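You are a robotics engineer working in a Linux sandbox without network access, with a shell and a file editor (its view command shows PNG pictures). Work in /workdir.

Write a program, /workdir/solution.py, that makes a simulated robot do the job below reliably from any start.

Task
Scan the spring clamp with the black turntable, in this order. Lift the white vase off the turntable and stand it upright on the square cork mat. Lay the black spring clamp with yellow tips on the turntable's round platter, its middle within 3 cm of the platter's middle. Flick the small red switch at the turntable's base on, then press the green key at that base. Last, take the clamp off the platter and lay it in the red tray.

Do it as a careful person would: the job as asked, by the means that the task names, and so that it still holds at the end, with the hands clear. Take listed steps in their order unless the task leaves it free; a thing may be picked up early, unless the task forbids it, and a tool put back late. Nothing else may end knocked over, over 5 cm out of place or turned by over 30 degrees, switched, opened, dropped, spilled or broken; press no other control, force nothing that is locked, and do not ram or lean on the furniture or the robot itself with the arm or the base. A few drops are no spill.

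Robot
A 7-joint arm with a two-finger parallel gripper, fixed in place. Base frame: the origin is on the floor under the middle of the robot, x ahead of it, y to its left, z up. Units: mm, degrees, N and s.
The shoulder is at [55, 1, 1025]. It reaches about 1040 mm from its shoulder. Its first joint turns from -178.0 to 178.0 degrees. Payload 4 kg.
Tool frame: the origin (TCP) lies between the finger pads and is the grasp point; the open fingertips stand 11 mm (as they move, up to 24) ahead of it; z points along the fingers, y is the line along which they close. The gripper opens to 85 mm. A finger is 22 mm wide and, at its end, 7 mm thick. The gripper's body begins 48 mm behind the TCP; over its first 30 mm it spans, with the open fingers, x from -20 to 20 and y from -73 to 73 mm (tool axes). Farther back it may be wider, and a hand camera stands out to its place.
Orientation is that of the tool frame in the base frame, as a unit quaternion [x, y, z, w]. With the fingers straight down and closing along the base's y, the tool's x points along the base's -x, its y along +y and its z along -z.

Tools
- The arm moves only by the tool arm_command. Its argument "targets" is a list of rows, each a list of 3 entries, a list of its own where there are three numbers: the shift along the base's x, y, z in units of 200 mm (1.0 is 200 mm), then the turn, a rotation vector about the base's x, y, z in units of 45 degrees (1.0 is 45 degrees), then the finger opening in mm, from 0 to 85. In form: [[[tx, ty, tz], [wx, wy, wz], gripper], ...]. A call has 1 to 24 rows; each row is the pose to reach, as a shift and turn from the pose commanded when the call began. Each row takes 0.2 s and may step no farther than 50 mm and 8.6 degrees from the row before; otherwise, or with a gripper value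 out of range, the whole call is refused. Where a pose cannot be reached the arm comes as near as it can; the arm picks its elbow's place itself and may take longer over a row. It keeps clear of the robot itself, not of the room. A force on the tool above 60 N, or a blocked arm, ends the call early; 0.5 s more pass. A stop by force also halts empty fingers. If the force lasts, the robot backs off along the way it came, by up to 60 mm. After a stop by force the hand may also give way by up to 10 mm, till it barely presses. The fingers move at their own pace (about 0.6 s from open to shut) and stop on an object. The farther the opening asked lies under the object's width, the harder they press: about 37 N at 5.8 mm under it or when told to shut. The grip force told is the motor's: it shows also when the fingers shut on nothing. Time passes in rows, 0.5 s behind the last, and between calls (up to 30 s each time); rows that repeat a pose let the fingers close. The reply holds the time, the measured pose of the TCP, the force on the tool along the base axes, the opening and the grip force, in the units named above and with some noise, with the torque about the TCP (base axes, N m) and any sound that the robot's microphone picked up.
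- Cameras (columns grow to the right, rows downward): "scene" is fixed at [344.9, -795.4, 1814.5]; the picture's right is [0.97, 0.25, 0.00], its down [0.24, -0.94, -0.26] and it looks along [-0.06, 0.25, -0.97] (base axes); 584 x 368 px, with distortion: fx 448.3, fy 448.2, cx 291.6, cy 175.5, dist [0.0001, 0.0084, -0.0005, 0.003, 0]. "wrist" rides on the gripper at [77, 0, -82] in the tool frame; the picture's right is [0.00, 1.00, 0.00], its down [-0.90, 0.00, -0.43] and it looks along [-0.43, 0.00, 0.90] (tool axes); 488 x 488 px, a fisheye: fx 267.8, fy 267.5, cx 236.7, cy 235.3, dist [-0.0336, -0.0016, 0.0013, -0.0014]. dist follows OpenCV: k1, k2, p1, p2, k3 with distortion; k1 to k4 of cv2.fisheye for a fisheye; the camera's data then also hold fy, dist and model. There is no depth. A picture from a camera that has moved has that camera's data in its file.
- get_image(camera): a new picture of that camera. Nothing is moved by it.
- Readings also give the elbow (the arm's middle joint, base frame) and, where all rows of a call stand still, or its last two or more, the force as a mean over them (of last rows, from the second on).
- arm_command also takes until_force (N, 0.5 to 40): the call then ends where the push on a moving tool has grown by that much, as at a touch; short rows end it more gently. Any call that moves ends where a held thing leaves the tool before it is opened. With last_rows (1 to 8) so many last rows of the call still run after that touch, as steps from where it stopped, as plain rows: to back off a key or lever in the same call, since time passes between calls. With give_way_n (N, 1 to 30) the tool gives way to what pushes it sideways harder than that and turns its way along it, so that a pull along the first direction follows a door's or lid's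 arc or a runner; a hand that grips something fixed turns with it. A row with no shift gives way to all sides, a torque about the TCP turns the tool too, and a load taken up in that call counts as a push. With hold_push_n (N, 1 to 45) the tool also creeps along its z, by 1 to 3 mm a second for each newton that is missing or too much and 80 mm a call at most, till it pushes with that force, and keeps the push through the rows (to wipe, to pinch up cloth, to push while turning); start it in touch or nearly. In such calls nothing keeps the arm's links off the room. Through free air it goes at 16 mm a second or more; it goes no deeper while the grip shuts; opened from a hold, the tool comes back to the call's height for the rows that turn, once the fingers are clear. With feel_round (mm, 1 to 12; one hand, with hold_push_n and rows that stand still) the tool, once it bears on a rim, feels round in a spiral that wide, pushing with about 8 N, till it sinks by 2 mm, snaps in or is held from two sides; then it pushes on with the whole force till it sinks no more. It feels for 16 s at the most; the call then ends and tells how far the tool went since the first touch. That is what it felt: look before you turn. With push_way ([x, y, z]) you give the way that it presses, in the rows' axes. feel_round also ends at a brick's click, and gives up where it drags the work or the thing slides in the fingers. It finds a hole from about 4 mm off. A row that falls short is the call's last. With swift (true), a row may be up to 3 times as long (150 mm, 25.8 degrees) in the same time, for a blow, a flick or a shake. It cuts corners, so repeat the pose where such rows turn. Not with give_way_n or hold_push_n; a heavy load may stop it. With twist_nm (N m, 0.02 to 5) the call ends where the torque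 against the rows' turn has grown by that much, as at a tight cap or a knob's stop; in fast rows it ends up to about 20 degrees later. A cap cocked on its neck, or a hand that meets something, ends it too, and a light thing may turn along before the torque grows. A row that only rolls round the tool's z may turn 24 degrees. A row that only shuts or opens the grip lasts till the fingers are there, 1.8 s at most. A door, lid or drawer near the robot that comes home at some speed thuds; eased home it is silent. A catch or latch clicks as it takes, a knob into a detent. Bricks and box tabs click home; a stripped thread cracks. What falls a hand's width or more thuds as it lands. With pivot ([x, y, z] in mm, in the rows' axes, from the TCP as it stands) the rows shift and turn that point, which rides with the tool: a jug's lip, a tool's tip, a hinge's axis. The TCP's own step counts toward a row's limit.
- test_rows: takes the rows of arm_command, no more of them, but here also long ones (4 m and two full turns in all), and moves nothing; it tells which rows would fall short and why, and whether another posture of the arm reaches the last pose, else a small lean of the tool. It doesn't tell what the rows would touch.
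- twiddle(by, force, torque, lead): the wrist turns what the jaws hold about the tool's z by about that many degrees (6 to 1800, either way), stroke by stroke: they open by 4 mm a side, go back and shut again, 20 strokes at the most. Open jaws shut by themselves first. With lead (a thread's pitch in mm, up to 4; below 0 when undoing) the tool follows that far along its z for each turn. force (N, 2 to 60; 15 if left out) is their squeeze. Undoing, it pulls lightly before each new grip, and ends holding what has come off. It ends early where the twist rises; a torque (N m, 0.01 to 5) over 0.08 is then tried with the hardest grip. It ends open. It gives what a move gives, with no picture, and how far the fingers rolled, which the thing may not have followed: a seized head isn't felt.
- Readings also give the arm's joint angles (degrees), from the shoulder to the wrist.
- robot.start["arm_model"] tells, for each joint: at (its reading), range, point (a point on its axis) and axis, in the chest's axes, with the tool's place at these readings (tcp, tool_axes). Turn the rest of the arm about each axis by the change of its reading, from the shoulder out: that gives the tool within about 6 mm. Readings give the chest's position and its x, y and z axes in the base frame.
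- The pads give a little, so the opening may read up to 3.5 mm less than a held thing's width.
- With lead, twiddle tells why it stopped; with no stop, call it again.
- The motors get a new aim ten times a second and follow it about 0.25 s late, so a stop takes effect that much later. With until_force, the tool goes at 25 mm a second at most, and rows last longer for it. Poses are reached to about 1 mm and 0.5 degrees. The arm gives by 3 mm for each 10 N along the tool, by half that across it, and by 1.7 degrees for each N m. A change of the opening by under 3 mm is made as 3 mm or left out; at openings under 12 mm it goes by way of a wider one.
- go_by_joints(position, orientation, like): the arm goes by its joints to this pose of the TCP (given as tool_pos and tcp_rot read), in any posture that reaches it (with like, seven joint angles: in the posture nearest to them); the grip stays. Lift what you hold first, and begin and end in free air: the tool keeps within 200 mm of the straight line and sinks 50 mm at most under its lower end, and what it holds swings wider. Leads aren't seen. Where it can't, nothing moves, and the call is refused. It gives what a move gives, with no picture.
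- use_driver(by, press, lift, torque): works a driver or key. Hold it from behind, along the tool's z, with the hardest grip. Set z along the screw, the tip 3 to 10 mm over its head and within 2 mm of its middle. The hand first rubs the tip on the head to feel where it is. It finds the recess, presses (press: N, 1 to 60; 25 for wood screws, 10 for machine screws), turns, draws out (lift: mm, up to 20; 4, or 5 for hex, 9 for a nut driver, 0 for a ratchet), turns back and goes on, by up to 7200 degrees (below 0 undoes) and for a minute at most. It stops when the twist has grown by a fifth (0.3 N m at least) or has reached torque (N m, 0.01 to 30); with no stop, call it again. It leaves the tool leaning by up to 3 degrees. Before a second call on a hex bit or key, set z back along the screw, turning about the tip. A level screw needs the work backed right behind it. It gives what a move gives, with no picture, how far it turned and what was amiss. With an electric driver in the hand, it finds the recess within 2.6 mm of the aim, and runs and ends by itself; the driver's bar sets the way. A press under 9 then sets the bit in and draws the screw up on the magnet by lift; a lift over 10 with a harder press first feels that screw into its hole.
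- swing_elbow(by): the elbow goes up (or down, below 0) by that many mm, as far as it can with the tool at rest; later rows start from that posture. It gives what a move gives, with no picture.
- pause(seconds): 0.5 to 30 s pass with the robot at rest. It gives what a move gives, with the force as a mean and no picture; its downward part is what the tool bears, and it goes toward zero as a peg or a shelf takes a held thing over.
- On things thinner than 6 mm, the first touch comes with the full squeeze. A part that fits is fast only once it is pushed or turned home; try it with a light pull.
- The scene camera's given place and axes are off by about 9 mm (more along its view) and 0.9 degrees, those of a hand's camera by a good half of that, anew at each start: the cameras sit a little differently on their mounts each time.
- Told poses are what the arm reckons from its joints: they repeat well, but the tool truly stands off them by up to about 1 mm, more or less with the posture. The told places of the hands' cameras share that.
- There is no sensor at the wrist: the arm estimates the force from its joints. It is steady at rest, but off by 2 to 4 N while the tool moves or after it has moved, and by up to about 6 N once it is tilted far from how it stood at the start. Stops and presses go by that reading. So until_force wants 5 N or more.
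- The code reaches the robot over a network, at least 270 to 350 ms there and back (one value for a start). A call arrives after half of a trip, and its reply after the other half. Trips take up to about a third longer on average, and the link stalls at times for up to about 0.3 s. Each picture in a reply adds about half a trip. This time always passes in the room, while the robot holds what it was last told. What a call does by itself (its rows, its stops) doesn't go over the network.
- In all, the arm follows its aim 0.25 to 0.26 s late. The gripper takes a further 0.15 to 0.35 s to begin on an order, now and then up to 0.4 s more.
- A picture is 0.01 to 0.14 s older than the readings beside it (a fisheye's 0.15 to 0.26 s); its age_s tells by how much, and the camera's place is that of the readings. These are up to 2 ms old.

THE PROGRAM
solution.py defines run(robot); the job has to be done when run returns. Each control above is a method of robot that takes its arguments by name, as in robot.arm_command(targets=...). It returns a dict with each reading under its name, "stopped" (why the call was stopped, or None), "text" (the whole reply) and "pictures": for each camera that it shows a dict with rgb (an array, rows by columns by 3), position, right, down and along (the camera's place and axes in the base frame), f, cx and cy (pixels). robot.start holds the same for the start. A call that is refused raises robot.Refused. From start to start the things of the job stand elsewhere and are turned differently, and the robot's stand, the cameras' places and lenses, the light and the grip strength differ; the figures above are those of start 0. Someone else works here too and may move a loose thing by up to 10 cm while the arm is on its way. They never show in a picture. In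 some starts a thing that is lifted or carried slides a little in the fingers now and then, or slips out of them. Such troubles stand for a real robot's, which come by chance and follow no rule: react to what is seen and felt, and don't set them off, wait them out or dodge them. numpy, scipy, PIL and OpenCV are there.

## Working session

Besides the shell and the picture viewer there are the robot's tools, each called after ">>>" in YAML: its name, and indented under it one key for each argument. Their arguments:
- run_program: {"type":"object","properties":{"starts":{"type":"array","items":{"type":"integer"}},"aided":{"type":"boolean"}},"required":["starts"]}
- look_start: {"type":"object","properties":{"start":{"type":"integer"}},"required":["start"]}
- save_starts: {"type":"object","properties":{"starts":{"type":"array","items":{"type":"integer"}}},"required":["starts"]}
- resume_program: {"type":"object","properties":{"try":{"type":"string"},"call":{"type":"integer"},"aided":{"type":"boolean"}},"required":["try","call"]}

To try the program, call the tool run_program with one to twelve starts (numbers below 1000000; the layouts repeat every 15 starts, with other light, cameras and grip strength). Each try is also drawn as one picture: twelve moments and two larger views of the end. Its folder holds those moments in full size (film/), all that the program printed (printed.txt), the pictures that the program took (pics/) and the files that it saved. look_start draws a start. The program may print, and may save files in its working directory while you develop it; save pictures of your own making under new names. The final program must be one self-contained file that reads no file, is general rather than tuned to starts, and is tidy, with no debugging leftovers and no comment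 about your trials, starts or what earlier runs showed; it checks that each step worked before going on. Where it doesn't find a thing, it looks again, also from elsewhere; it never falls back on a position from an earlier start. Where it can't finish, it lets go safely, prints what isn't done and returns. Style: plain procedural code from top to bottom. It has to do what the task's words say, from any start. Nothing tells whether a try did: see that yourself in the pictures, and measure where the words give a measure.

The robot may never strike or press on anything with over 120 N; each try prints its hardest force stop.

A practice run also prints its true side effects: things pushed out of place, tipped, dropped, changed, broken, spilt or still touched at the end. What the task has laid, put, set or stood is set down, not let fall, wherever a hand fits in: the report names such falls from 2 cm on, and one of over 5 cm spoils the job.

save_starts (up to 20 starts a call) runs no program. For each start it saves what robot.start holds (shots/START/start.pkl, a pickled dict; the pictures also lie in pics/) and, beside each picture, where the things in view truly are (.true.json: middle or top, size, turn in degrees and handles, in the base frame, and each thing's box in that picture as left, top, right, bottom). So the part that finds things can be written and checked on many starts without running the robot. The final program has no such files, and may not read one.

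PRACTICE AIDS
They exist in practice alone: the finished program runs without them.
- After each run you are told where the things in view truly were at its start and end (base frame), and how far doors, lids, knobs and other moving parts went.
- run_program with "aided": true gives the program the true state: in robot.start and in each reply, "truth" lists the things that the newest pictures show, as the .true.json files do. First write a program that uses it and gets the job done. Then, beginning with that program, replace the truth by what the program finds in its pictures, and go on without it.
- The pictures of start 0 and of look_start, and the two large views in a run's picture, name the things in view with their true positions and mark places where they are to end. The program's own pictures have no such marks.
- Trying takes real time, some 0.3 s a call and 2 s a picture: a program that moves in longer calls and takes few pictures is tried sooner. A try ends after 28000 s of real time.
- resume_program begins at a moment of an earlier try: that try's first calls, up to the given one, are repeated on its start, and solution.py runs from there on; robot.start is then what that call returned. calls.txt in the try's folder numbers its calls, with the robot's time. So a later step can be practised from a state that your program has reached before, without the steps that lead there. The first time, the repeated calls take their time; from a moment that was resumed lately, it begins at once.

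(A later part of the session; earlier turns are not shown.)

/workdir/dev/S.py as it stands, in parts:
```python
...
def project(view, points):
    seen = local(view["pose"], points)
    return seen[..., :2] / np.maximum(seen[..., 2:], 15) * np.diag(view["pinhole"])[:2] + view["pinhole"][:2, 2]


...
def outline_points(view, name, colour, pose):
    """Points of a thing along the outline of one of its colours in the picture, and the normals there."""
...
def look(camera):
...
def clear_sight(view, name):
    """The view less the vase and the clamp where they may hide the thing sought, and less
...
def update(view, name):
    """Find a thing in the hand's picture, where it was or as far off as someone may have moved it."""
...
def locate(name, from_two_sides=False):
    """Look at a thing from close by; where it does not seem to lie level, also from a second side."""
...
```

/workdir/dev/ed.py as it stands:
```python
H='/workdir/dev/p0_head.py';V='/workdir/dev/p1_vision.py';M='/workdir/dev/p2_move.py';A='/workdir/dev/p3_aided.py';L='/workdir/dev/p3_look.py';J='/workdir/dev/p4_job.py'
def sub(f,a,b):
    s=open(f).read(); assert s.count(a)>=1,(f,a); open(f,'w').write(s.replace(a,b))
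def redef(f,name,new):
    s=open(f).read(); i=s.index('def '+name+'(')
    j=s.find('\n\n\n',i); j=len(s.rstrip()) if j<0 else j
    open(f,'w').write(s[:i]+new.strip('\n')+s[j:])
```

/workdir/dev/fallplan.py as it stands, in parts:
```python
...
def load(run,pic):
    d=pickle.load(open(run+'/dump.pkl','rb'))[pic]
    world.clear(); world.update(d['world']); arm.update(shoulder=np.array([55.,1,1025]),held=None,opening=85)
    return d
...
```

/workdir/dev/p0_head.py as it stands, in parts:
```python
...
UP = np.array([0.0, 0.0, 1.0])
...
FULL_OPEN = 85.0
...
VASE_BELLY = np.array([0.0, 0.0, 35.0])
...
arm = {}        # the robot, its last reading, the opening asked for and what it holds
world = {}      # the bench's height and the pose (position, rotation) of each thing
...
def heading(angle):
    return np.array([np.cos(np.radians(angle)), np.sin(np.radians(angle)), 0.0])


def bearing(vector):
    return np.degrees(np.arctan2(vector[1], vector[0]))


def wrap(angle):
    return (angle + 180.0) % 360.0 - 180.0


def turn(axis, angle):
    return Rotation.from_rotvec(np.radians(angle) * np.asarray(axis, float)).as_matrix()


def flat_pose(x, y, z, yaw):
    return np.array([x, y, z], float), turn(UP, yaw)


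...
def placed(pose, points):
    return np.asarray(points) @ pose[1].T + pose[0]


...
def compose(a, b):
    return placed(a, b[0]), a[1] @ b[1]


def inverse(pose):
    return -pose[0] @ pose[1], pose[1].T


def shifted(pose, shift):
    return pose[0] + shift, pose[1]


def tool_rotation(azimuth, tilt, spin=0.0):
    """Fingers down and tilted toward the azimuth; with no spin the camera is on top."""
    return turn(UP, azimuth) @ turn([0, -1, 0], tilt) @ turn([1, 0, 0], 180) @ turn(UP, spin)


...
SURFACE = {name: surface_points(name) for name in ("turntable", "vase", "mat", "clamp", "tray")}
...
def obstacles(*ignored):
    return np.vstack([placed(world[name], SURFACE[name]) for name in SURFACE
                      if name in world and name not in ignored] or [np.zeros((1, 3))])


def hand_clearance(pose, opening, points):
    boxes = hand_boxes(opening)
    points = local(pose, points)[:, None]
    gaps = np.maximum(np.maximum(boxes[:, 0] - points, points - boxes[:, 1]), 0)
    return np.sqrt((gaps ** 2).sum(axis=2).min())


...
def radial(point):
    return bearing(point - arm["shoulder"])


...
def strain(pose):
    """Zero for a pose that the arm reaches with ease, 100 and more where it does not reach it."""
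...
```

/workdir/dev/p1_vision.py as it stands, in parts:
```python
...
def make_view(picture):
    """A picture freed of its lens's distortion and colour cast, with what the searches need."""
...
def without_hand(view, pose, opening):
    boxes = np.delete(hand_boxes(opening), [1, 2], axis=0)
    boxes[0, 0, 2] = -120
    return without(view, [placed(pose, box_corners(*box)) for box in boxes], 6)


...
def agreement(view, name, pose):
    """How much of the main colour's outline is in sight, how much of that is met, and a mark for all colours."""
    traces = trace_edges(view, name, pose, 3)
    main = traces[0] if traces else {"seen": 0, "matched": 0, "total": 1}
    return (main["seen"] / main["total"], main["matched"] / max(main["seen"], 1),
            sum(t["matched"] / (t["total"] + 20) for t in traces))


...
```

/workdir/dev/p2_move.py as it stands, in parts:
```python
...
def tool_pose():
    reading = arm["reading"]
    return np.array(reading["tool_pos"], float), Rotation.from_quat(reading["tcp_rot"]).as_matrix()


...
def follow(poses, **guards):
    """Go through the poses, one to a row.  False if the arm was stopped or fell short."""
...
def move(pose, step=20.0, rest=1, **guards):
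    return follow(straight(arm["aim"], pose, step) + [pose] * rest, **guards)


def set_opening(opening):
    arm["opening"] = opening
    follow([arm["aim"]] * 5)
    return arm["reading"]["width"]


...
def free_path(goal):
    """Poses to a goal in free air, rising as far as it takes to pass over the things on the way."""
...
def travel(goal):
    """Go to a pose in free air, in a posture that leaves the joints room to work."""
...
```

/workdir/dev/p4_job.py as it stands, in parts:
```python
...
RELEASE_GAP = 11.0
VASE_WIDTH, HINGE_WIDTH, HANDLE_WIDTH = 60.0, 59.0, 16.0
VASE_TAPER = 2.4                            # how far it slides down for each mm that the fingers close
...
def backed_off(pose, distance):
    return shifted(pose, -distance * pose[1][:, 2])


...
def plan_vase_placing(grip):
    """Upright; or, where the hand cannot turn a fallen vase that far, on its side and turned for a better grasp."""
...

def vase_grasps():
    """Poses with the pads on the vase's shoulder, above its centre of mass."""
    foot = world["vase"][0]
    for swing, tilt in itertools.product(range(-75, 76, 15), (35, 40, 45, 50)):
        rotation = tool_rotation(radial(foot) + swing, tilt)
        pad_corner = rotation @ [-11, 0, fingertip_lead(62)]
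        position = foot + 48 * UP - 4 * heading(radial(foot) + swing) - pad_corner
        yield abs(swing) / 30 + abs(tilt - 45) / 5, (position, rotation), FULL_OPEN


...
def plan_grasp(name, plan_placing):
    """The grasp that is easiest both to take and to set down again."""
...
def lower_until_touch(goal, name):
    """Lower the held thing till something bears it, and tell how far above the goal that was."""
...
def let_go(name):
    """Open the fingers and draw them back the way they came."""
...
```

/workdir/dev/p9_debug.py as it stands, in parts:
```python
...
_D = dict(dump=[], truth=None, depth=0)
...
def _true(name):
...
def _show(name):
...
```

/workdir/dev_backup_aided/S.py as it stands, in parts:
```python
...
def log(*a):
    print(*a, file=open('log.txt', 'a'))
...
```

```bash
cd /workdir/dev && cat fallcover.py; echo ------; cat measure.py; echo ------; cat chk.py | head -40; echo -----; cat fake.py | head -80; echo ----; cat tr.py | head -40
```

```text
import sys,glob,os
os.environ['OMP_NUM_THREADS']='1'
sys.path.insert(0,'/workdir/dev')
from fallplan import *
from multiprocessing import Pool
runs={}
for r in sorted(glob.glob('runs/009_*')+glob.glob('runs/010_*')):
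    if os.path.exists(r+'/dump.pkl'): runs[int(r.split('start')[1])%15]=r
def job(k):
    rng=np.random.default_rng(k); out=[]
    load(runs[k],9); base=dict(world)
    n=0
    while n<14:
        world.clear(); world.update(base)
        a,b=base['vase'][0],base['mat'][0]
        p=a+rng.uniform(0,1)*(b-a)+np.r_[rng.normal(0,40,2),0]; yaw=rng.uniform(0,360)
        pose=compose(resting('vase',flat_pose(*p,yaw)),ON_ITS_SIDE); world['vase']=pose
        pts=placed(pose,SURFACE['vase']); ob=obstacles('vase'); ob=ob[ob[:,2]>pts[:,2].min()+4]
        if len(ob) and cKDTree(ob).query(pts)[0].min()<5: continue
        n+=1
        e,s=describe(); res='direct'
        if e is None: res='NONE1'
        elif e[1][2,2]<.9:
            world['vase']=resting('vase',e); e,s2=describe(); s+=' || '+s2
            res='NONE2' if e is None else 'two' if e[1][2,2]>.9 else 'LOOP'
        out.append((k,res,p.round()[:2],round(yaw),round(pts[:,2].min()-720),s))
    return out
if __name__=='__main__':
    with Pool(2) as P: R=sum(P.map(job,sorted(runs)),[])
    import collections; print(collections.Counter(r[1] for r in R))
    for r in R:
        if r[1] not in('direct','two'): print(*r)
------
"""measure.py run_dirs : the clamp's middle from the platter's middle, in the picture after the key press."""
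import sys,glob,json,re,cv2,numpy as np,importlib.util
spec=importlib.util.spec_from_file_location('F','/workdir/dev_backup_030/solution.py') if glob.glob('/workdir/dev_backup_030/solution.py') else importlib.util.spec_from_file_location('F','/workdir/solution.py')
S=importlib.util.module_from_spec(spec); spec.loader.exec_module(S)
def view(p):
    c=json.load(open(p[:-4]+'.json')); c['rgb']=cv2.imread(p)[...,::-1].copy(); return S.make_view(c)
def seq(r):
    calls=[l.split() for l in open(r+'/calls.txt')]
    pics=sorted(glob.glob(r+'/pics/*.png'))[2:]
    return calls,dict(zip([int(c[0]) for c in calls if c[3]=='get_image'],pics))
if __name__=='__main__':
  for r in sys.argv[1:]:
    calls,P=seq(r)
    t=''.join('I' if c[3]=='get_image' else '.' for c in calls)
    n=list(re.finditer(r'\.{9,}I',t))[-1].end(); v=view(P[n])
    S.world.clear(); S.world['bench']=720.0; S.arm['camera error']=S.small_pose(np.zeros(6))
    c=S.on_plane(v['pose'],v['pinhole'],[v['pinhole'][:2,2]+[0,-40]],790)[0]
    tt=S.best_fit([v],'turntable',S.search(v,'turntable',c,140),S.ANY_HEIGHT,0.5)
    S.world['bench']=tt[0][2]; S.world['turntable']=S.resting('turntable',tt)
    f=S.fit_marks([v],[S.world['turntable']],0.001,(5,5,5,0.01,0.01,1))
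    if f: S.world['turntable']=f[1]; S.world['bench']=f[1][0][2]
    w=S.clear_sight(v,'clamp'); cl=S.best_fit([w],'clamp',S.search(w,'clamp',S.world['turntable'][0],60),S.LEVEL)
    d=S.local(cl,S.world['turntable'][0])
    print(r.split('/')[-1],'call',n-2,'clamp middle off by %.1f mm'%np.hypot(*d[:2]),np.round(d[:2],1),t)
------
"""One line a try, then only the unusual lines of its log."""
import sys,re,numpy as np
for r in sys.argv[1:]:
    L=open(r+'/log.txt').read().split('\n'); print('==',r,L[-2].strip()[:30],'|',' '.join('%s:%s'%(m[0][0],m[1]) for m in re.findall(r'lower_until_touch (\w+) height (\S+)','\n'.join(L))),'lean',re.findall(r'lean (\d+)','\n'.join(L))[-1:],'cal',re.findall(r'calibrate.*ERR (\[.*?\] \S+)','\n'.join(L)),'room',re.findall(r'room (\d+)','\n'.join(L))[1:2],'elbow',min(map(int,re.findall(r'elbow z (\d+)','\n'.join(L)))))
    for l in L:
        m=re.search(r'ERR \[(.*?)\] (\S+) tt (\S+)',l); big=False
        if m and ' spot ' not in l:
            e=np.array(m[1].split(),float); big=np.linalg.norm(e)>4.5 or float(m[2])>3 or (float(m[3])>5 and ' tray' not in l)
        if big or re.search(r'NOTFOUND|FAILED|SHORT|REFUSED|LETDOWN|go_by|thud|False.*cam|push_key False',l) or ('stop:' in l and 'as much as was asked' not in l): print('  ',re.sub(r' +',' ',l)[:165])
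-----
"""Kinematic stand-in for the robot: catches crashes and bad rows before a real try."""
import sys,pickle,json,numpy as np,time,os
from scipy.spatial.transform import Rotation as Rot
sys.path.insert(0,'/workdir'); import solution as S
for s in map(int,sys.argv[1:]):
    d=pickle.load(open(f'/workdir/shots/{s}/start.pkl','rb')); T=json.load(open(f'/workdir/shots/{s}/pics/000_scene.true.json'))['things']
    S.arm.update(reading=d,opening=85,held=None,shoulder=np.array([60,0,1025.])); S.world.clear(); S.world['bench']=720.
    for n in S.NAMES: S.world[n]=S.from_truth(T,n)
    out=[]
    t0=time.time()
    for name,pl in (('vase',S.plan_vase_placing),('clamp',S.plan_platter_placing),('clamp',S.plan_tray_placing)):
        g,op=S.plan_grasp(name,pl); grip=S.compose(S.inverse(g),S.world[name]); c,goal=pl(grip)
        room=S.hand_clearance(g,op,S.obstacles(name,'turntable') if S.world[name][0][2]>770 else S.obstacles(name))
        S.world[name]=S.compose(goal,grip)
        out.append(str(int(op))+' tilt %2.0f tw %4.0f rm %3.0f>c %3.0f tw %4.0f ln %2.0f rm %3.0f'%(np.degrees(np.arccos(-g[1][2,2])),S.wrist_twist(g),room,c,S.wrist_twist(goal),np.degrees(np.arccos(min(1,S.world[name][1][2,2]))),S.hand_clearance(goal,70,S.obstacles(name,'turntable','mat'))))
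    print(s,' | '.join(out),round(time.time()-t0,1))
----
import sys,pickle,numpy as np
lo,hi=int(sys.argv[2]),int(sys.argv[3])
for r in sys.argv[4:]:
    print(r)
    last=None
    for i,d in enumerate(pickle.load(open(r+'/dump.pkl','rb'))):
        t=[t for t in d['truth'] if sys.argv[1] in t['name']]
        v=t and (t[0].get('top') or t[0]['centre'])
        if lo<=i<hi: print(' ',i,d['tag'],d['reading']['time'],d['tool'][0],d['reading']['joint angles'],d['reading']['elbow'],v)
```

```bash
cd /workdir && cat dev/fallplan.py; cat > /tmp/moves.py <<'EOF'
import glob,pickle,numpy as np
names=('plaster vase model','cork box liner','spring clamp','reject tray')
for f in sorted(glob.glob('runs/*/dump.pkl')):
    D=pickle.load(open(f,'rb')); last={}
    for i,d in enumerate(D):
        for t in d.get('truth') or []:
            if t['name'] in names:
                c=np.array(t['centre'])
                if t['name'] in last:
                    j,c0=last[t['name']]
                    dist=[np.linalg.norm(D[k]['tool'][0]-c0) for k in range(j,i+1)]
                    if 15<np.linalg.norm(c-c0)<120 and abs(c[2]-c0[2])<2 and (min(dist)>60 or t['name'] in names[1::2]):
                        print(f.split('/')[1],t['name'],j,i,np.round(np.linalg.norm(c-c0)),np.round(dist))
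                last[t['name']]=i,c
EOF
python3 /tmp/moves.py; ls runs/*/dump.pkl | wc -l
```

```text
import sys,pickle,time,numpy as np
sys.path.insert(0,'/workdir/dev'); import S
from S import *
def load(run,pic):
    d=pickle.load(open(run+'/dump.pkl','rb'))[pic]
    world.clear(); world.update(d['world']); arm.update(shoulder=np.array([55.,1,1025]),held=None,opening=85)
    return d
def describe():
    t=time.time()
    try: g,o=plan_grasp('vase',plan_vase_placing)
    except Trouble: return None,'NONE %.1fs'%(time.time()-t)
    grip=compose(inverse(g),world['vase']); c,goal=plan_vase_placing(grip); end=compose(goal,grip)
    z=grip[1][2]
    return end,'alpha %.0f roll %.0f open %.0f worldtilt %.0f room %.1f strain %.1f | place %.1f %s  %.1fs'%(np.degrees(np.arccos(-z[2])),bearing(z),o,np.degrees(np.arccos(-g[1][2,2])),hand_clearance(g,o,obstacles('vase')),strain(g),c,'UP' if end[1][2,2]>.9 else 'lying',time.time()-t)
if __name__=='__main__':
    load('runs/019_start8',13); world['vase']=(np.array([604.1,326.8,761.3]),turn(UP,103)@ON_ITS_SIDE[1]); 
    e,s=describe(); print(s)
    if e is not None: world['vase']=resting('vase',e); print(describe()[1])
007_start12 spring clamp 18 19 32.0 [144. 191.]
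009_start4 plaster vase model 9 10 60.0 [153. 111.]
010_start14 plaster vase model 2 3 73.0 [176. 141.]
010_start5 spring clamp 21 22 30.0 [192. 192.]
022_start20 plaster vase model 9 10 68.0 [157. 109.]
022_start24 plaster vase model 9 10 54.0 [156. 109.]
022_start27 plaster vase model 9 10 90.0 [150. 109.]
023_start21 reject tray 12 13 27.0 [314. 239.]
023_start25 spring clamp 33 34 86.0 [102.  62.]
023_start26 spring clamp 12 13 20.0 [363. 190.]
023_start28 cork box liner 12 13 47.0 [476. 233.]
023_start30 plaster vase model 9 10 69.0 [151. 110.]
026_start23 spring clamp 12 13 27.0 [284. 208.]
026_start27 spring clamp 12 13 17.0 [303. 238.]
037_start22 plaster vase model 2 3 72.0 [208. 145.]
72
```

```bash
cd /workdir/dev && python3 - <<'EOF'
from ed import *
redef(J,'vase_grasps','''
def vase_grasps():
    """Poses with the middle of the pads on the vase's belly, where a slide does not loosen the grip."""
    belly = placed(world["vase"], VASE_BELLY)
    for swing, tilt in itertools.product(range(-75, 76, 15), (41, 45, 50)):
        rotation = tool_rotation(radial(belly) + swing, tilt)
        yield abs(swing) / 30 + abs(tilt - 45) / 2, (belly - rotation @ [3, 0, -1], rotation), FULL_OPEN
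''')
sub(J,'VASE_WIDTH, HINGE_WIDTH, HANDLE_WIDTH = 60.0,','VASE_WIDTH, HINGE_WIDTH, HANDLE_WIDTH = 66.0,')
EOF
cat p0_head.py p1_vision.py p2_move.py p3_look.py p4_job.py > S.py
cat > /workdir/dev/matsight.py <<'EOF'
import sys,glob,os
sys.path.insert(0,'/workdir/dev')
from fallplan import *
runs={}
for r in sorted(glob.glob('runs/009_*')+glob.glob('runs/010_*')+glob.glob('runs/02[0-4]_*')):
    if os.path.exists(r+'/dump.pkl') and len(pickle.load(open(r+'/dump.pkl','rb')))>20: runs[int(r.split('start')[1])%15]=r
for k in sorted(runs):
    d=load(runs[k],9); cam=dict(d['cam']); cam['rgb']=cv2.imdecode(cam['rgb'],1)
    if cam['model']!='fisheye' or 'vase' not in world: print(k,'skip'); continue
    v=make_view(cam); rel=compose(inverse(d['tool']),v['pose'])
    g,o=plan_grasp('vase',plan_vase_placing); grip=compose(inverse(g),world['vase']); c,goal=plan_vase_placing(grip)
    arm.update(held=('vase',grip),opening=0,aim=shifted(g,25*UP))
    path=free_path(shifted(goal,24*UP)); out=[]
    for p in path:
        dist=np.linalg.norm((p[0]-goal[0])[:2])
        if dist<260 and (not out or dist>1 or p is path[-1]):
            world['vase']=compose(p,grip); w=without_hand(dict(v,pose=compose(p,rel)),p,67)
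            out.append('%d:%d'%(dist,100*agreement(clear_sight(w,'mat'),'mat',world['mat'])[0]))
    top=placed(compose(g,grip),SURFACE['vase']); top=top[top[:,2]>top[:,2].max()-25]
    print(k,'tilt %.0f strain %.1f place %.1f room %.0f toproom %.0f from %4.0f'%(np.degrees(np.arccos(-g[1][2,2])),strain(g),c,hand_clearance(goal,85,obstacles('vase','mat')),hand_clearance(g,67,top),wrap(bearing(g[0]-goal[0])-bearing(goal[1][:,2]))),' '.join(out))
EOF
cd /workdir; python3 dev/matsight.py
```

```text
0 tilt 45 strain 0.4 place 1.5 room 55 toproom 0 from    1 253:0 231:0 209:0 187:0 165:0 144:0 123:0 101:0 81:0 60:0 40:0 19:0 0:0
1 tilt 45 strain 1.4 place 1.7 room 41 toproom 0 from  116 239:16 216:24 193:26 171:40 149:31 127:21 105:18 83:16 62:1 41:0 20:0 0:0
3 tilt 45 strain 1.1 place 1.6 room 47 toproom 0 from  134 254:0 232:18 209:27 187:37 166:50 144:46 123:40 102:34 81:28 60:20 40:5 19:0 0:0
4 tilt 45 strain 1.1 place 1.7 room 70 toproom 0 from  -16 254:0 232:0 210:0 188:0 166:0 144:0 123:0 102:0 81:0 60:0 40:0 20:0 0:0
5 tilt 45 strain 1.0 place 1.2 room 52 toproom 0 from  138 247:33 224:50 201:68 178:70 156:57 133:48 111:42 88:34 66:23 44:4 22:0 0:0
6 tilt 45 strain 0.8 place 1.2 room 75 toproom 0 from   52 249:0 226:0 203:0 180:0 157:0 135:0 112:0 89:0 67:0 44:0 22:0 0:0
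7 tilt 45 strain 1.4 place 1.8 room 44 toproom 0 from  132 258:25 237:31 216:36 195:51 174:54 154:47 134:38 114:30 94:22 75:16 56:11 37:0 18:0 0:0
8 tilt 45 strain 0.8 place 1.5 room 26 toproom 0 from  141 258:66 235:85 213:100 191:94 169:81 147:63 125:50 104:44 82:34 61:25 40:6 20:0 0:0
9 tilt 45 strain 0.8 place 1.7 room 70 toproom 0 from   -5 256:0 235:0 214:0 194:0 174:0 153:0 133:0 114:0 94:0 75:0 56:0 37:0 18:0 0:0
10 tilt 45 strain 1.3 place 1.7 room 84 toproom 0 from   22 246:0 224:0 202:0 181:0 160:0 139:0 118:0 98:0 78:0 58:0 38:0 19:0 0:0
11 tilt 45 strain 0.9 place 1.3 room 107 toproom 0 from   40 259:0 236:0 214:0 192:0 170:0 148:0 126:0 105:0 83:0 62:0 41:0 20:0 0:0
12 tilt 45 strain 0.8 place 1.6 room 44 toproom 0 from   11 243:0 221:0 200:0 179:0 158:0 138:0 117:0 97:0 77:0 57:0 38:0 18:0 0:0
13 tilt 45 strain 0.8 place 1.6 room 81 toproom 0 from  143 258:10 237:22 216:32 195:46 175:52 154:48 134:42 114:38 95:33 75:27 56:13 37:0 18:0 0:0
14 tilt 45 strain 0.8 place 1.7 room 58 toproom 0 from    4 256:0 235:0 214:0 194:0 173:0 153:0 133:0 113:0 94:0 74:0 55:0 37:0 18:0 0:0
```

```bash
cd /workdir/dev && python3 - <<'EOF'
from ed import *
sub(J,'(41, 45, 50)','(45, 50, 55)')
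sub(J,'rotation @ [3, 0, -1]','rotation @ [3, 0, 3]')
sub(J,'abs(swing) / 30 + abs(tilt - 45) / 2,','abs(swing) / 30 + (tilt - 45) / 5,')
EOF
cat p0_head.py p1_vision.py p2_move.py p3_look.py p4_job.py > S.py
cat > p6_lean.py <<'EOF'


def _collect():
    locate('vase')
    grasp, _ = plan_grasp('vase', plan_vase_placing)
    az = bearing(grasp[1][:, 2]); out = []
    for slide, pitch, roll in CASES:
        travel(backed_off(shifted(grasp, 30 * UP), 90)); look('wrist')
        t = _true('vase')
        if t[1] > 5: break
        world['vase'] = flat_pose(*t[0][0][:2], 787, 0)
        nominal = tool_rotation(az, 45)
        rotation = turn(heading(az), roll) @ tool_rotation(az, 45 + pitch)
        belly = placed(world['vase'], VASE_BELLY)
        corner = belly + slide * UP - nominal @ [3, 0, 3] + nominal @ [-11, 0, 17]
        grasp = (corner - rotation @ [-11, 0, 17], rotation) if slide else (belly - rotation @ [3, 0, 3], rotation)
        travel(backed_off(grasp, 70)); move(grasp, 12, until_force=15); set_opening(0)
        grip = compose(inverse(tool_pose()), world['vase'])
        believed = compose(inverse((belly - nominal @ [3, 0, 3], nominal)), world['vase'])
        arm['held'] = 'vase', grip
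        move(shifted(grasp, 25 * UP), 8)
        _, goal = plan_vase_placing((placed(believed, -slide * UP), believed[1]))
        path = free_path(shifted(goal, 30 * UP))
        for part in (path[:len(path) // 2], path[len(path) // 2:]):
            follow(part + part[-1:]); look('wrist'); _D['dump'][-1].update(case=(slide, pitch, roll), believed=believed)
            log('CASE', slide, pitch, roll, arm['reading']['width'], _show('vase'))
        travel(shifted(grasp, 25 * UP)); lower_until_touch(grasp, 'vase'); let_go('vase')
STEPS = (STEPS[0], ('collect', _collect))
CASES = [(0, 0, 0), (0, 15, 0), (35, 0, 0), (40, 20, 0), (45, -20, 0), (40, 0, 11), (55, 25, -10), (55, -25, 8)]
EOF
cat S.py p9_debug.py p6_lean.py > ../solution.py; cd ..; python3 -c "import solution"
```

```text
(no output)
```

>>> run_program:
  starts: [4,13]
  aided: true

```text
start 4: the program ran to its end; ended at 317 s after 132 calls; force stops 0; side effects: none; picture: runs/044_start4/film.png
truly, at the start (base frame, mm): plaster vase model middle [599.0, 504.0, 837.0], turned 22.0 degrees; cork box liner middle [505.0, 165.0, 725.0], turned -144.0 degrees; spring clamp middle [588.0, 343.0, 732.0], turned 0.0 degrees; scanner platter top [570.0, 520.0, 787.0], turned -90.0 degrees; scanner turntable power switch middle [437.0, 608.0, 742.0], turned to -0.0 degrees (shut 0.0, open 50.0); scanner turntable scan key middle [444.0, 435.0, 748.0], slid to -0.0 (shut 0.0, open 4.0); reject tray middle [758.0, 160.0, 737.0], turned -145.0 degrees; scanner turntable platter middle [570.0, 520.0, 782.0], turned to 0.0 degrees (shut 0.0, open 360.0); scanner turntable middle [570.0, 520.0, 747.0], turned -90.0 degrees
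truly, at the end (base frame, mm): plaster vase model middle [603.0, 505.0, 837.0], turned 21.0 degrees; cork box liner middle [505.0, 165.0, 725.0], turned -144.0 degrees; spring clamp middle [588.0, 343.0, 732.0], turned 0.0 degrees; scanner platter top [570.0, 520.0, 787.0], turned -90.0 degrees; scanner turntable power switch middle [437.0, 608.0, 742.0], turned to -0.0 degrees (shut 0.0, open 50.0); scanner turntable scan key middle [444.0, 435.0, 748.0], slid to -0.0 (shut 0.0, open 4.0); reject tray middle [758.0, 160.0, 737.0], turned -145.0 degrees; scanner turntable platter middle [570.0, 520.0, 782.0], turned to 0.2 degrees (shut 0.0, open 360.0); scanner turntable middle [570.0, 520.0, 747.0], turned -90.0 degrees; scanner turntable cord middle [775.0, 523.0, 730.0]; scanner turntable plug middle [880.0, 520.0, 732.0], turned -90.0 degrees
truly, parts that move: scanner turntable power switch turns from 0 (shut) to 50 (open) degrees: -0 at the start, -0 to -0 on the way, -0 at the end; scanner turntable scan key slides from 0 (shut) to 4 (open) mm: -0 at the start, -0 to -0 on the way, -0 at the end; scanner turntable platter turns from 0 (shut) to 360 (open) degrees: 0 at the start, -0.4 to 1.4 on the way, 0.2 at the end; laser welder emergency stop slides from 0 (shut) to 8 (open) mm: 0 at the start, 0 to 0 on the way, 0 at the end
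Done: the vase stands on the mat, the clamp was scanned and lies in the tray.

start 13: the program ran to its end; ended at 343 s after 139 calls; force stops 0; side effects: none; picture: runs/044_start13/film.png
truly, at the start (base frame, mm): plaster vase model middle [549.0, -597.0, 837.0], turned 17.0 degrees; cork box liner middle [94.0, -512.0, 725.0], turned 42.0 degrees; spring clamp middle [310.0, -475.0, 732.0], turned -90.0 degrees; scanner platter top [520.0, -570.0, 787.0], turned -180.0 degrees; scanner turntable power switch middle [608.0, -437.0, 742.0], turned to -0.0 degrees (shut 0.0, open 50.0); scanner turntable scan key middle [435.0, -444.0, 748.0], slid to -0.0 (shut 0.0, open 4.0); reject tray middle [280.0, -740.0, 737.0], turned 119.0 degrees; scanner turntable platter middle [520.0, -570.0, 782.0], turned to 0.0 degrees (shut 0.0, open 360.0); scanner turntable middle [520.0, -570.0, 747.0], turned -180.0 degrees
truly, at the end (base frame, mm): plaster vase model middle [549.0, -597.0, 837.0], turned 17.0 degrees; cork box liner middle [94.0, -512.0, 725.0], turned 42.0 degrees; spring clamp middle [310.0, -475.0, 732.0], turned -90.0 degrees; scanner platter top [520.0, -570.0, 787.0], turned -177.0 degrees; scanner turntable power switch middle [608.0, -437.0, 742.0], turned to -0.0 degrees (shut 0.0, open 50.0); reject tray middle [280.0, -740.0, 737.0], turned 119.0 degrees; scanner turntable platter middle [520.0, -570.0, 782.0], turned to 2.5 degrees (shut 0.0, open 360.0); scanner turntable middle [520.0, -570.0, 747.0], turned -180.0 degrees; scanner turntable cord middle [523.0, -775.0, 730.0]
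truly, parts that move: scanner turntable power switch turns from 0 (shut) to 50 (open) degrees: -0 at the start, -0 to -0 on the way, -0 at the end; scanner turntable scan key slides from 0 (shut) to 4 (open) mm: -0 at the start, -0 to -0 on the way, -0 at the end; scanner turntable platter turns from 0 (shut) to 360 (open) degrees: 0 at the start, -1.4 to 2.5 on the way, 2.5 at the end; laser welder emergency stop slides from 0 (shut) to 8 (open) mm: 0 at the start, 0 to 0 on the way, 0 at the end
Done: the vase stands on the mat, the clamp was scanned and lies in the tray.
```

```bash
cd /workdir && cp runs/031_start117/solution.py solution.py; grep -h "CASE\|left the\|lower_until" runs/044_start*/log.txt | cut -c1-150; cat > dev/lean.py <<'EOF'
import sys,pickle,glob
sys.path.insert(0,'/workdir/dev')
from S import *
def cases(runs):
    for r in runs:
        for d in pickle.load(open(r+'/dump.pkl','rb')):
            if 'case' in d:
                cam=dict(d['cam']); cam['rgb']=cv2.imdecode(cam['rgb'],1); d['rgb']=cam['rgb']
                v=make_view(cam); v['pose']=compose(v['told'],d['error']); d['view']=without_hand(v,d['tool'],d['width'])
                yield d
if __name__=='__main__':
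    ims=[]
    for d in cases(sys.argv[1:]):
        v=d['view']; im=np.clip(v['colours']['white']*110,0,255).astype(np.uint8); im=cv2.cvtColor(im,8); im[v['visible']==0,0]=120
        true=compose(d['tool'],d['held'][1]); pts,_=outline_points(v,'vase','white',true)
        for p in project(v,placed(true,pts))[::3]: cv2.circle(im,tuple(int(x) for x in p),1,(0,0,255),-1)
        im=im[230:670,160:560].copy(); cv2.putText(im,str(d['case'])+' %.2f %.2f'%agreement(v,'vase',true)[:2],(5,20),0,.6,(0,255,255),2); ims.append(im)
    ims=ims[:15]
    cv2.imwrite('/tmp/m.png',np.vstack([np.hstack(ims[i:i+5]) for i in range(0,15,5)]))
EOF
python3 dev/lean.py runs/044_start4
```

```text
  54.2  CASE 0 0 0 67.2 [ 256.4 -580.6  810.5] yaw -76 tilt 14 ERR [ 1.3  0.5 -0.9] 0.0 tt 14
  58.5  CASE 0 0 0 67.2 [  95.  -513.2  760.2] yaw -129 tilt 0 ERR [ 1.  -1.4  0.2] 0.0 tt 0
  70.5  lower_until_touch vase height 0.4 lean 0 force [0.7 1.7 0.4]
  91.0  CASE 0 15 0 67.2 [ 258.9 -572.6  823.4] yaw -72 tilt 26 ERR [-0.9  1.2  0.4] 0.0 tt 26
  95.6  CASE 0 15 0 67.2 [ 101.9 -505.   761.5] yaw -129 tilt 15 ERR [-0.2  1.4 -0.2] 0.0 tt 15
 108.0  lower_until_touch vase height -0.1 lean 0 force [0.3 2.2 0.1]
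 129.4  CASE 35 0 0 58.9 [ 256.7 -571.3  812.3] yaw -77 tilt 14 ERR [-0.5 -0.2 -0.1] 0.0 tt 14
 133.8  CASE 35 0 0 58.9 [  95.4 -511.9  760.4] yaw -129 tilt 0 ERR [-0.4  0.3 -0.6] 0.0 tt 0
 146.4  lower_until_touch vase height 1.1 lean 0 force [ 1.6 -0.2 -1. ]
 167.2  CASE 40 20 0 57.3 [ 243.  -582.8  806.2] yaw -6 tilt 13 ERR [-1.1  0.4 -0.1] 0.0 tt 13
 171.6  CASE 40 20 0 57.3 [  78.2 -503.1  764.1] yaw -8 tilt 20 ERR [0.2 0.6 0.1] 0.0 tt 20
 183.9  lower_until_touch vase height -0.4 lean 0 force [ 0.5  1.8 -0.6]
 205.1  CASE 45 -20 0 55.7 [ 266.2 -590.3  806.2] yaw -5 tilt 11 ERR [-0.2  0.2 -0.7] 0.0 tt 11
 209.5  CASE 45 -20 0 55.7 [ 113.  -522.8  764.6] yaw -8 tilt 20 ERR [ 0.1 -0.3 -0.4] 0.0 tt 20
 221.7  lower_until_touch vase height -0.2 lean 0 force [-0.1  2.   0.6]
 243.7  CASE 40 0 11 58.0 [ 252.2 -593.4  805.1] yaw -6 tilt 7 ERR [-0.1 -1.4 -0.2] 0.0 tt 7
 248.1  CASE 40 0 11 58.0 [  89.2 -521.2  760.9] yaw -10 tilt 11 ERR [ 0.1 -1.   0. ] 0.0 tt 11
 260.4  lower_until_touch vase height 0.7 lean 0 force [ 1.3  1.3 -0.2]
 281.1  CASE 55 25 -10 52.4 [ 239.9 -574.1  807.2] yaw -7 tilt 17 ERR [-0.1  0.4  0.1] 0.0 tt 17
 285.5  CASE 55 25 -10 52.4 [  76.  -487.5  767.2] yaw -8 tilt 27 ERR [ 0.5  0.7 -0.1] 0.0 tt 27
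 297.4  lower_until_touch vase height -0.6 lean 0 force [1.2 2.4 1.6]
 319.3  CASE 55 -25 8 52.9 [ 268.5 -597.6  808.1] yaw -5 tilt 15 ERR [-1.3 -0.4  0.4] 0.0 tt 15
 323.7  CASE 55 -25 8 52.9 [ 115.3 -535.   768.7] yaw -8 tilt 26 ERR [-0.5 -0.4 -0.5] 0.0 tt 26
 336.3  lower_until_touch vase height -0.7 lean 0 force [1.  0.  0.7]
  56.1  CASE 0 0 0 67.2 [554.6 277.4 810.8] yaw -71 tilt 13 ERR [-0.6 -0.6 -0.5] 0.0 tt 13
  59.8  CASE 0 0 0 67.2 [504.3 166.6 759.3] yaw -113 tilt 0 ERR [-0.7 -0.7 -0.7] 0.0 tt 0
  70.1  lower_until_touch vase height -0.1 lean 0 force [-0.6  3.4 -1.9]
  89.8  CASE 0 15 0 67.2 [551.6 289.9 813.9] yaw -67 tilt 25 ERR [-1.4 -1.1 -0.7] 0.0 tt 25
  93.8  CASE 0 15 0 67.2 [495.4 171.9 761.1] yaw -114 tilt 15 ERR [-1.5 -1.5 -0.6] 0.0 tt 15
 104.1  lower_until_touch vase height -0.6 lean 0 force [-1.5  4.6 -0.7]
 123.6  CASE 35 0 0 59.3 [547.8 276.3 805.4] yaw -71 tilt 13 ERR [-0.3  0.2 -0.9] 0.0 tt 13
 127.3  CASE 35 0 0 59.3 [504.2 165.2 759.6] yaw -113 tilt 0 ERR [ 0.4 -1.6 -0.4] 0.0 tt 0
 137.5  lower_until_touch vase height -0.7 lean 0 force [ 0.6  2.6 -1. ]
 157.3  CASE 40 20 0 57.1 [535.  290.1 816.5] yaw -67 tilt 29 ERR [-0.9 -0.4 -0.7] 0.0 tt 28
 161.2  CASE 40 20 0 57.1 [488.7 179.2 762.5] yaw -114 tilt 20 ERR [-1.3 -0.1 -1.6] 0.0 tt 20
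 171.6  lower_until_touch vase height -0.2 lean 0 force [-0.1  3.8 -1.3]
 191.9  CASE 45 -20 0 54.7 [562.  270.1 804.4] yaw -72 tilt 8 ERR [-0.2 -0.5 -0.1] 0.0 tt 8
 195.7  CASE 45 -20 0 54.7 [519.2 153.3 762.5] yaw -114 tilt 20 ERR [-0.8 -0.8 -0.5] 0.0 tt 20
 205.8  lower_until_touch vase height 0.1 lean 0 force [-0.3  1.8 -1.5]
 225.7  CASE 40 0 11 58.1 [544.1 269.2 806.6] yaw -70 tilt 18 ERR [ 0.1 -0.9 -1. ] 0.0 tt 18
 229.4  CASE 40 0 11 58.1 [497.  158.  760.4] yaw -113 tilt 11 ERR [-0.7 -1.8 -1.6] 0.0 tt 11
 239.5  lower_until_touch vase height 0.2 lean 0 force [-1.7  2.1 -1.8]
 260.1  CASE 55 25 -10 52.3 [524.7 298.9 820.8] yaw -69 tilt 33 ERR [-0.9  0.1 -1.3] 0.0 tt 33
 264.1  CASE 55 25 -10 52.3 [488.3 195.5 767.2] yaw -118 tilt 27 ERR [-1.2  0.4 -1.2] 0.0 tt 27
 274.4  lower_until_touch vase height 0.6 lean 0 force [-0.2  4.6  0.1]
 295.5  CASE 55 -25 8 52.1 [568.9 272.2 808.5] yaw -68 tilt 16 ERR [ 0.1 -0.9 -0.4] 0.0 tt 15
 299.5  CASE 55 -25 8 52.1 [519.  139.4 767.2] yaw -118 tilt 26 ERR [-1.2 -1.6  0.1] 0.0 tt 26
 309.9  lower_until_touch vase height -0.5 lean 0 force [-0.5  1.6 -1.2]
```

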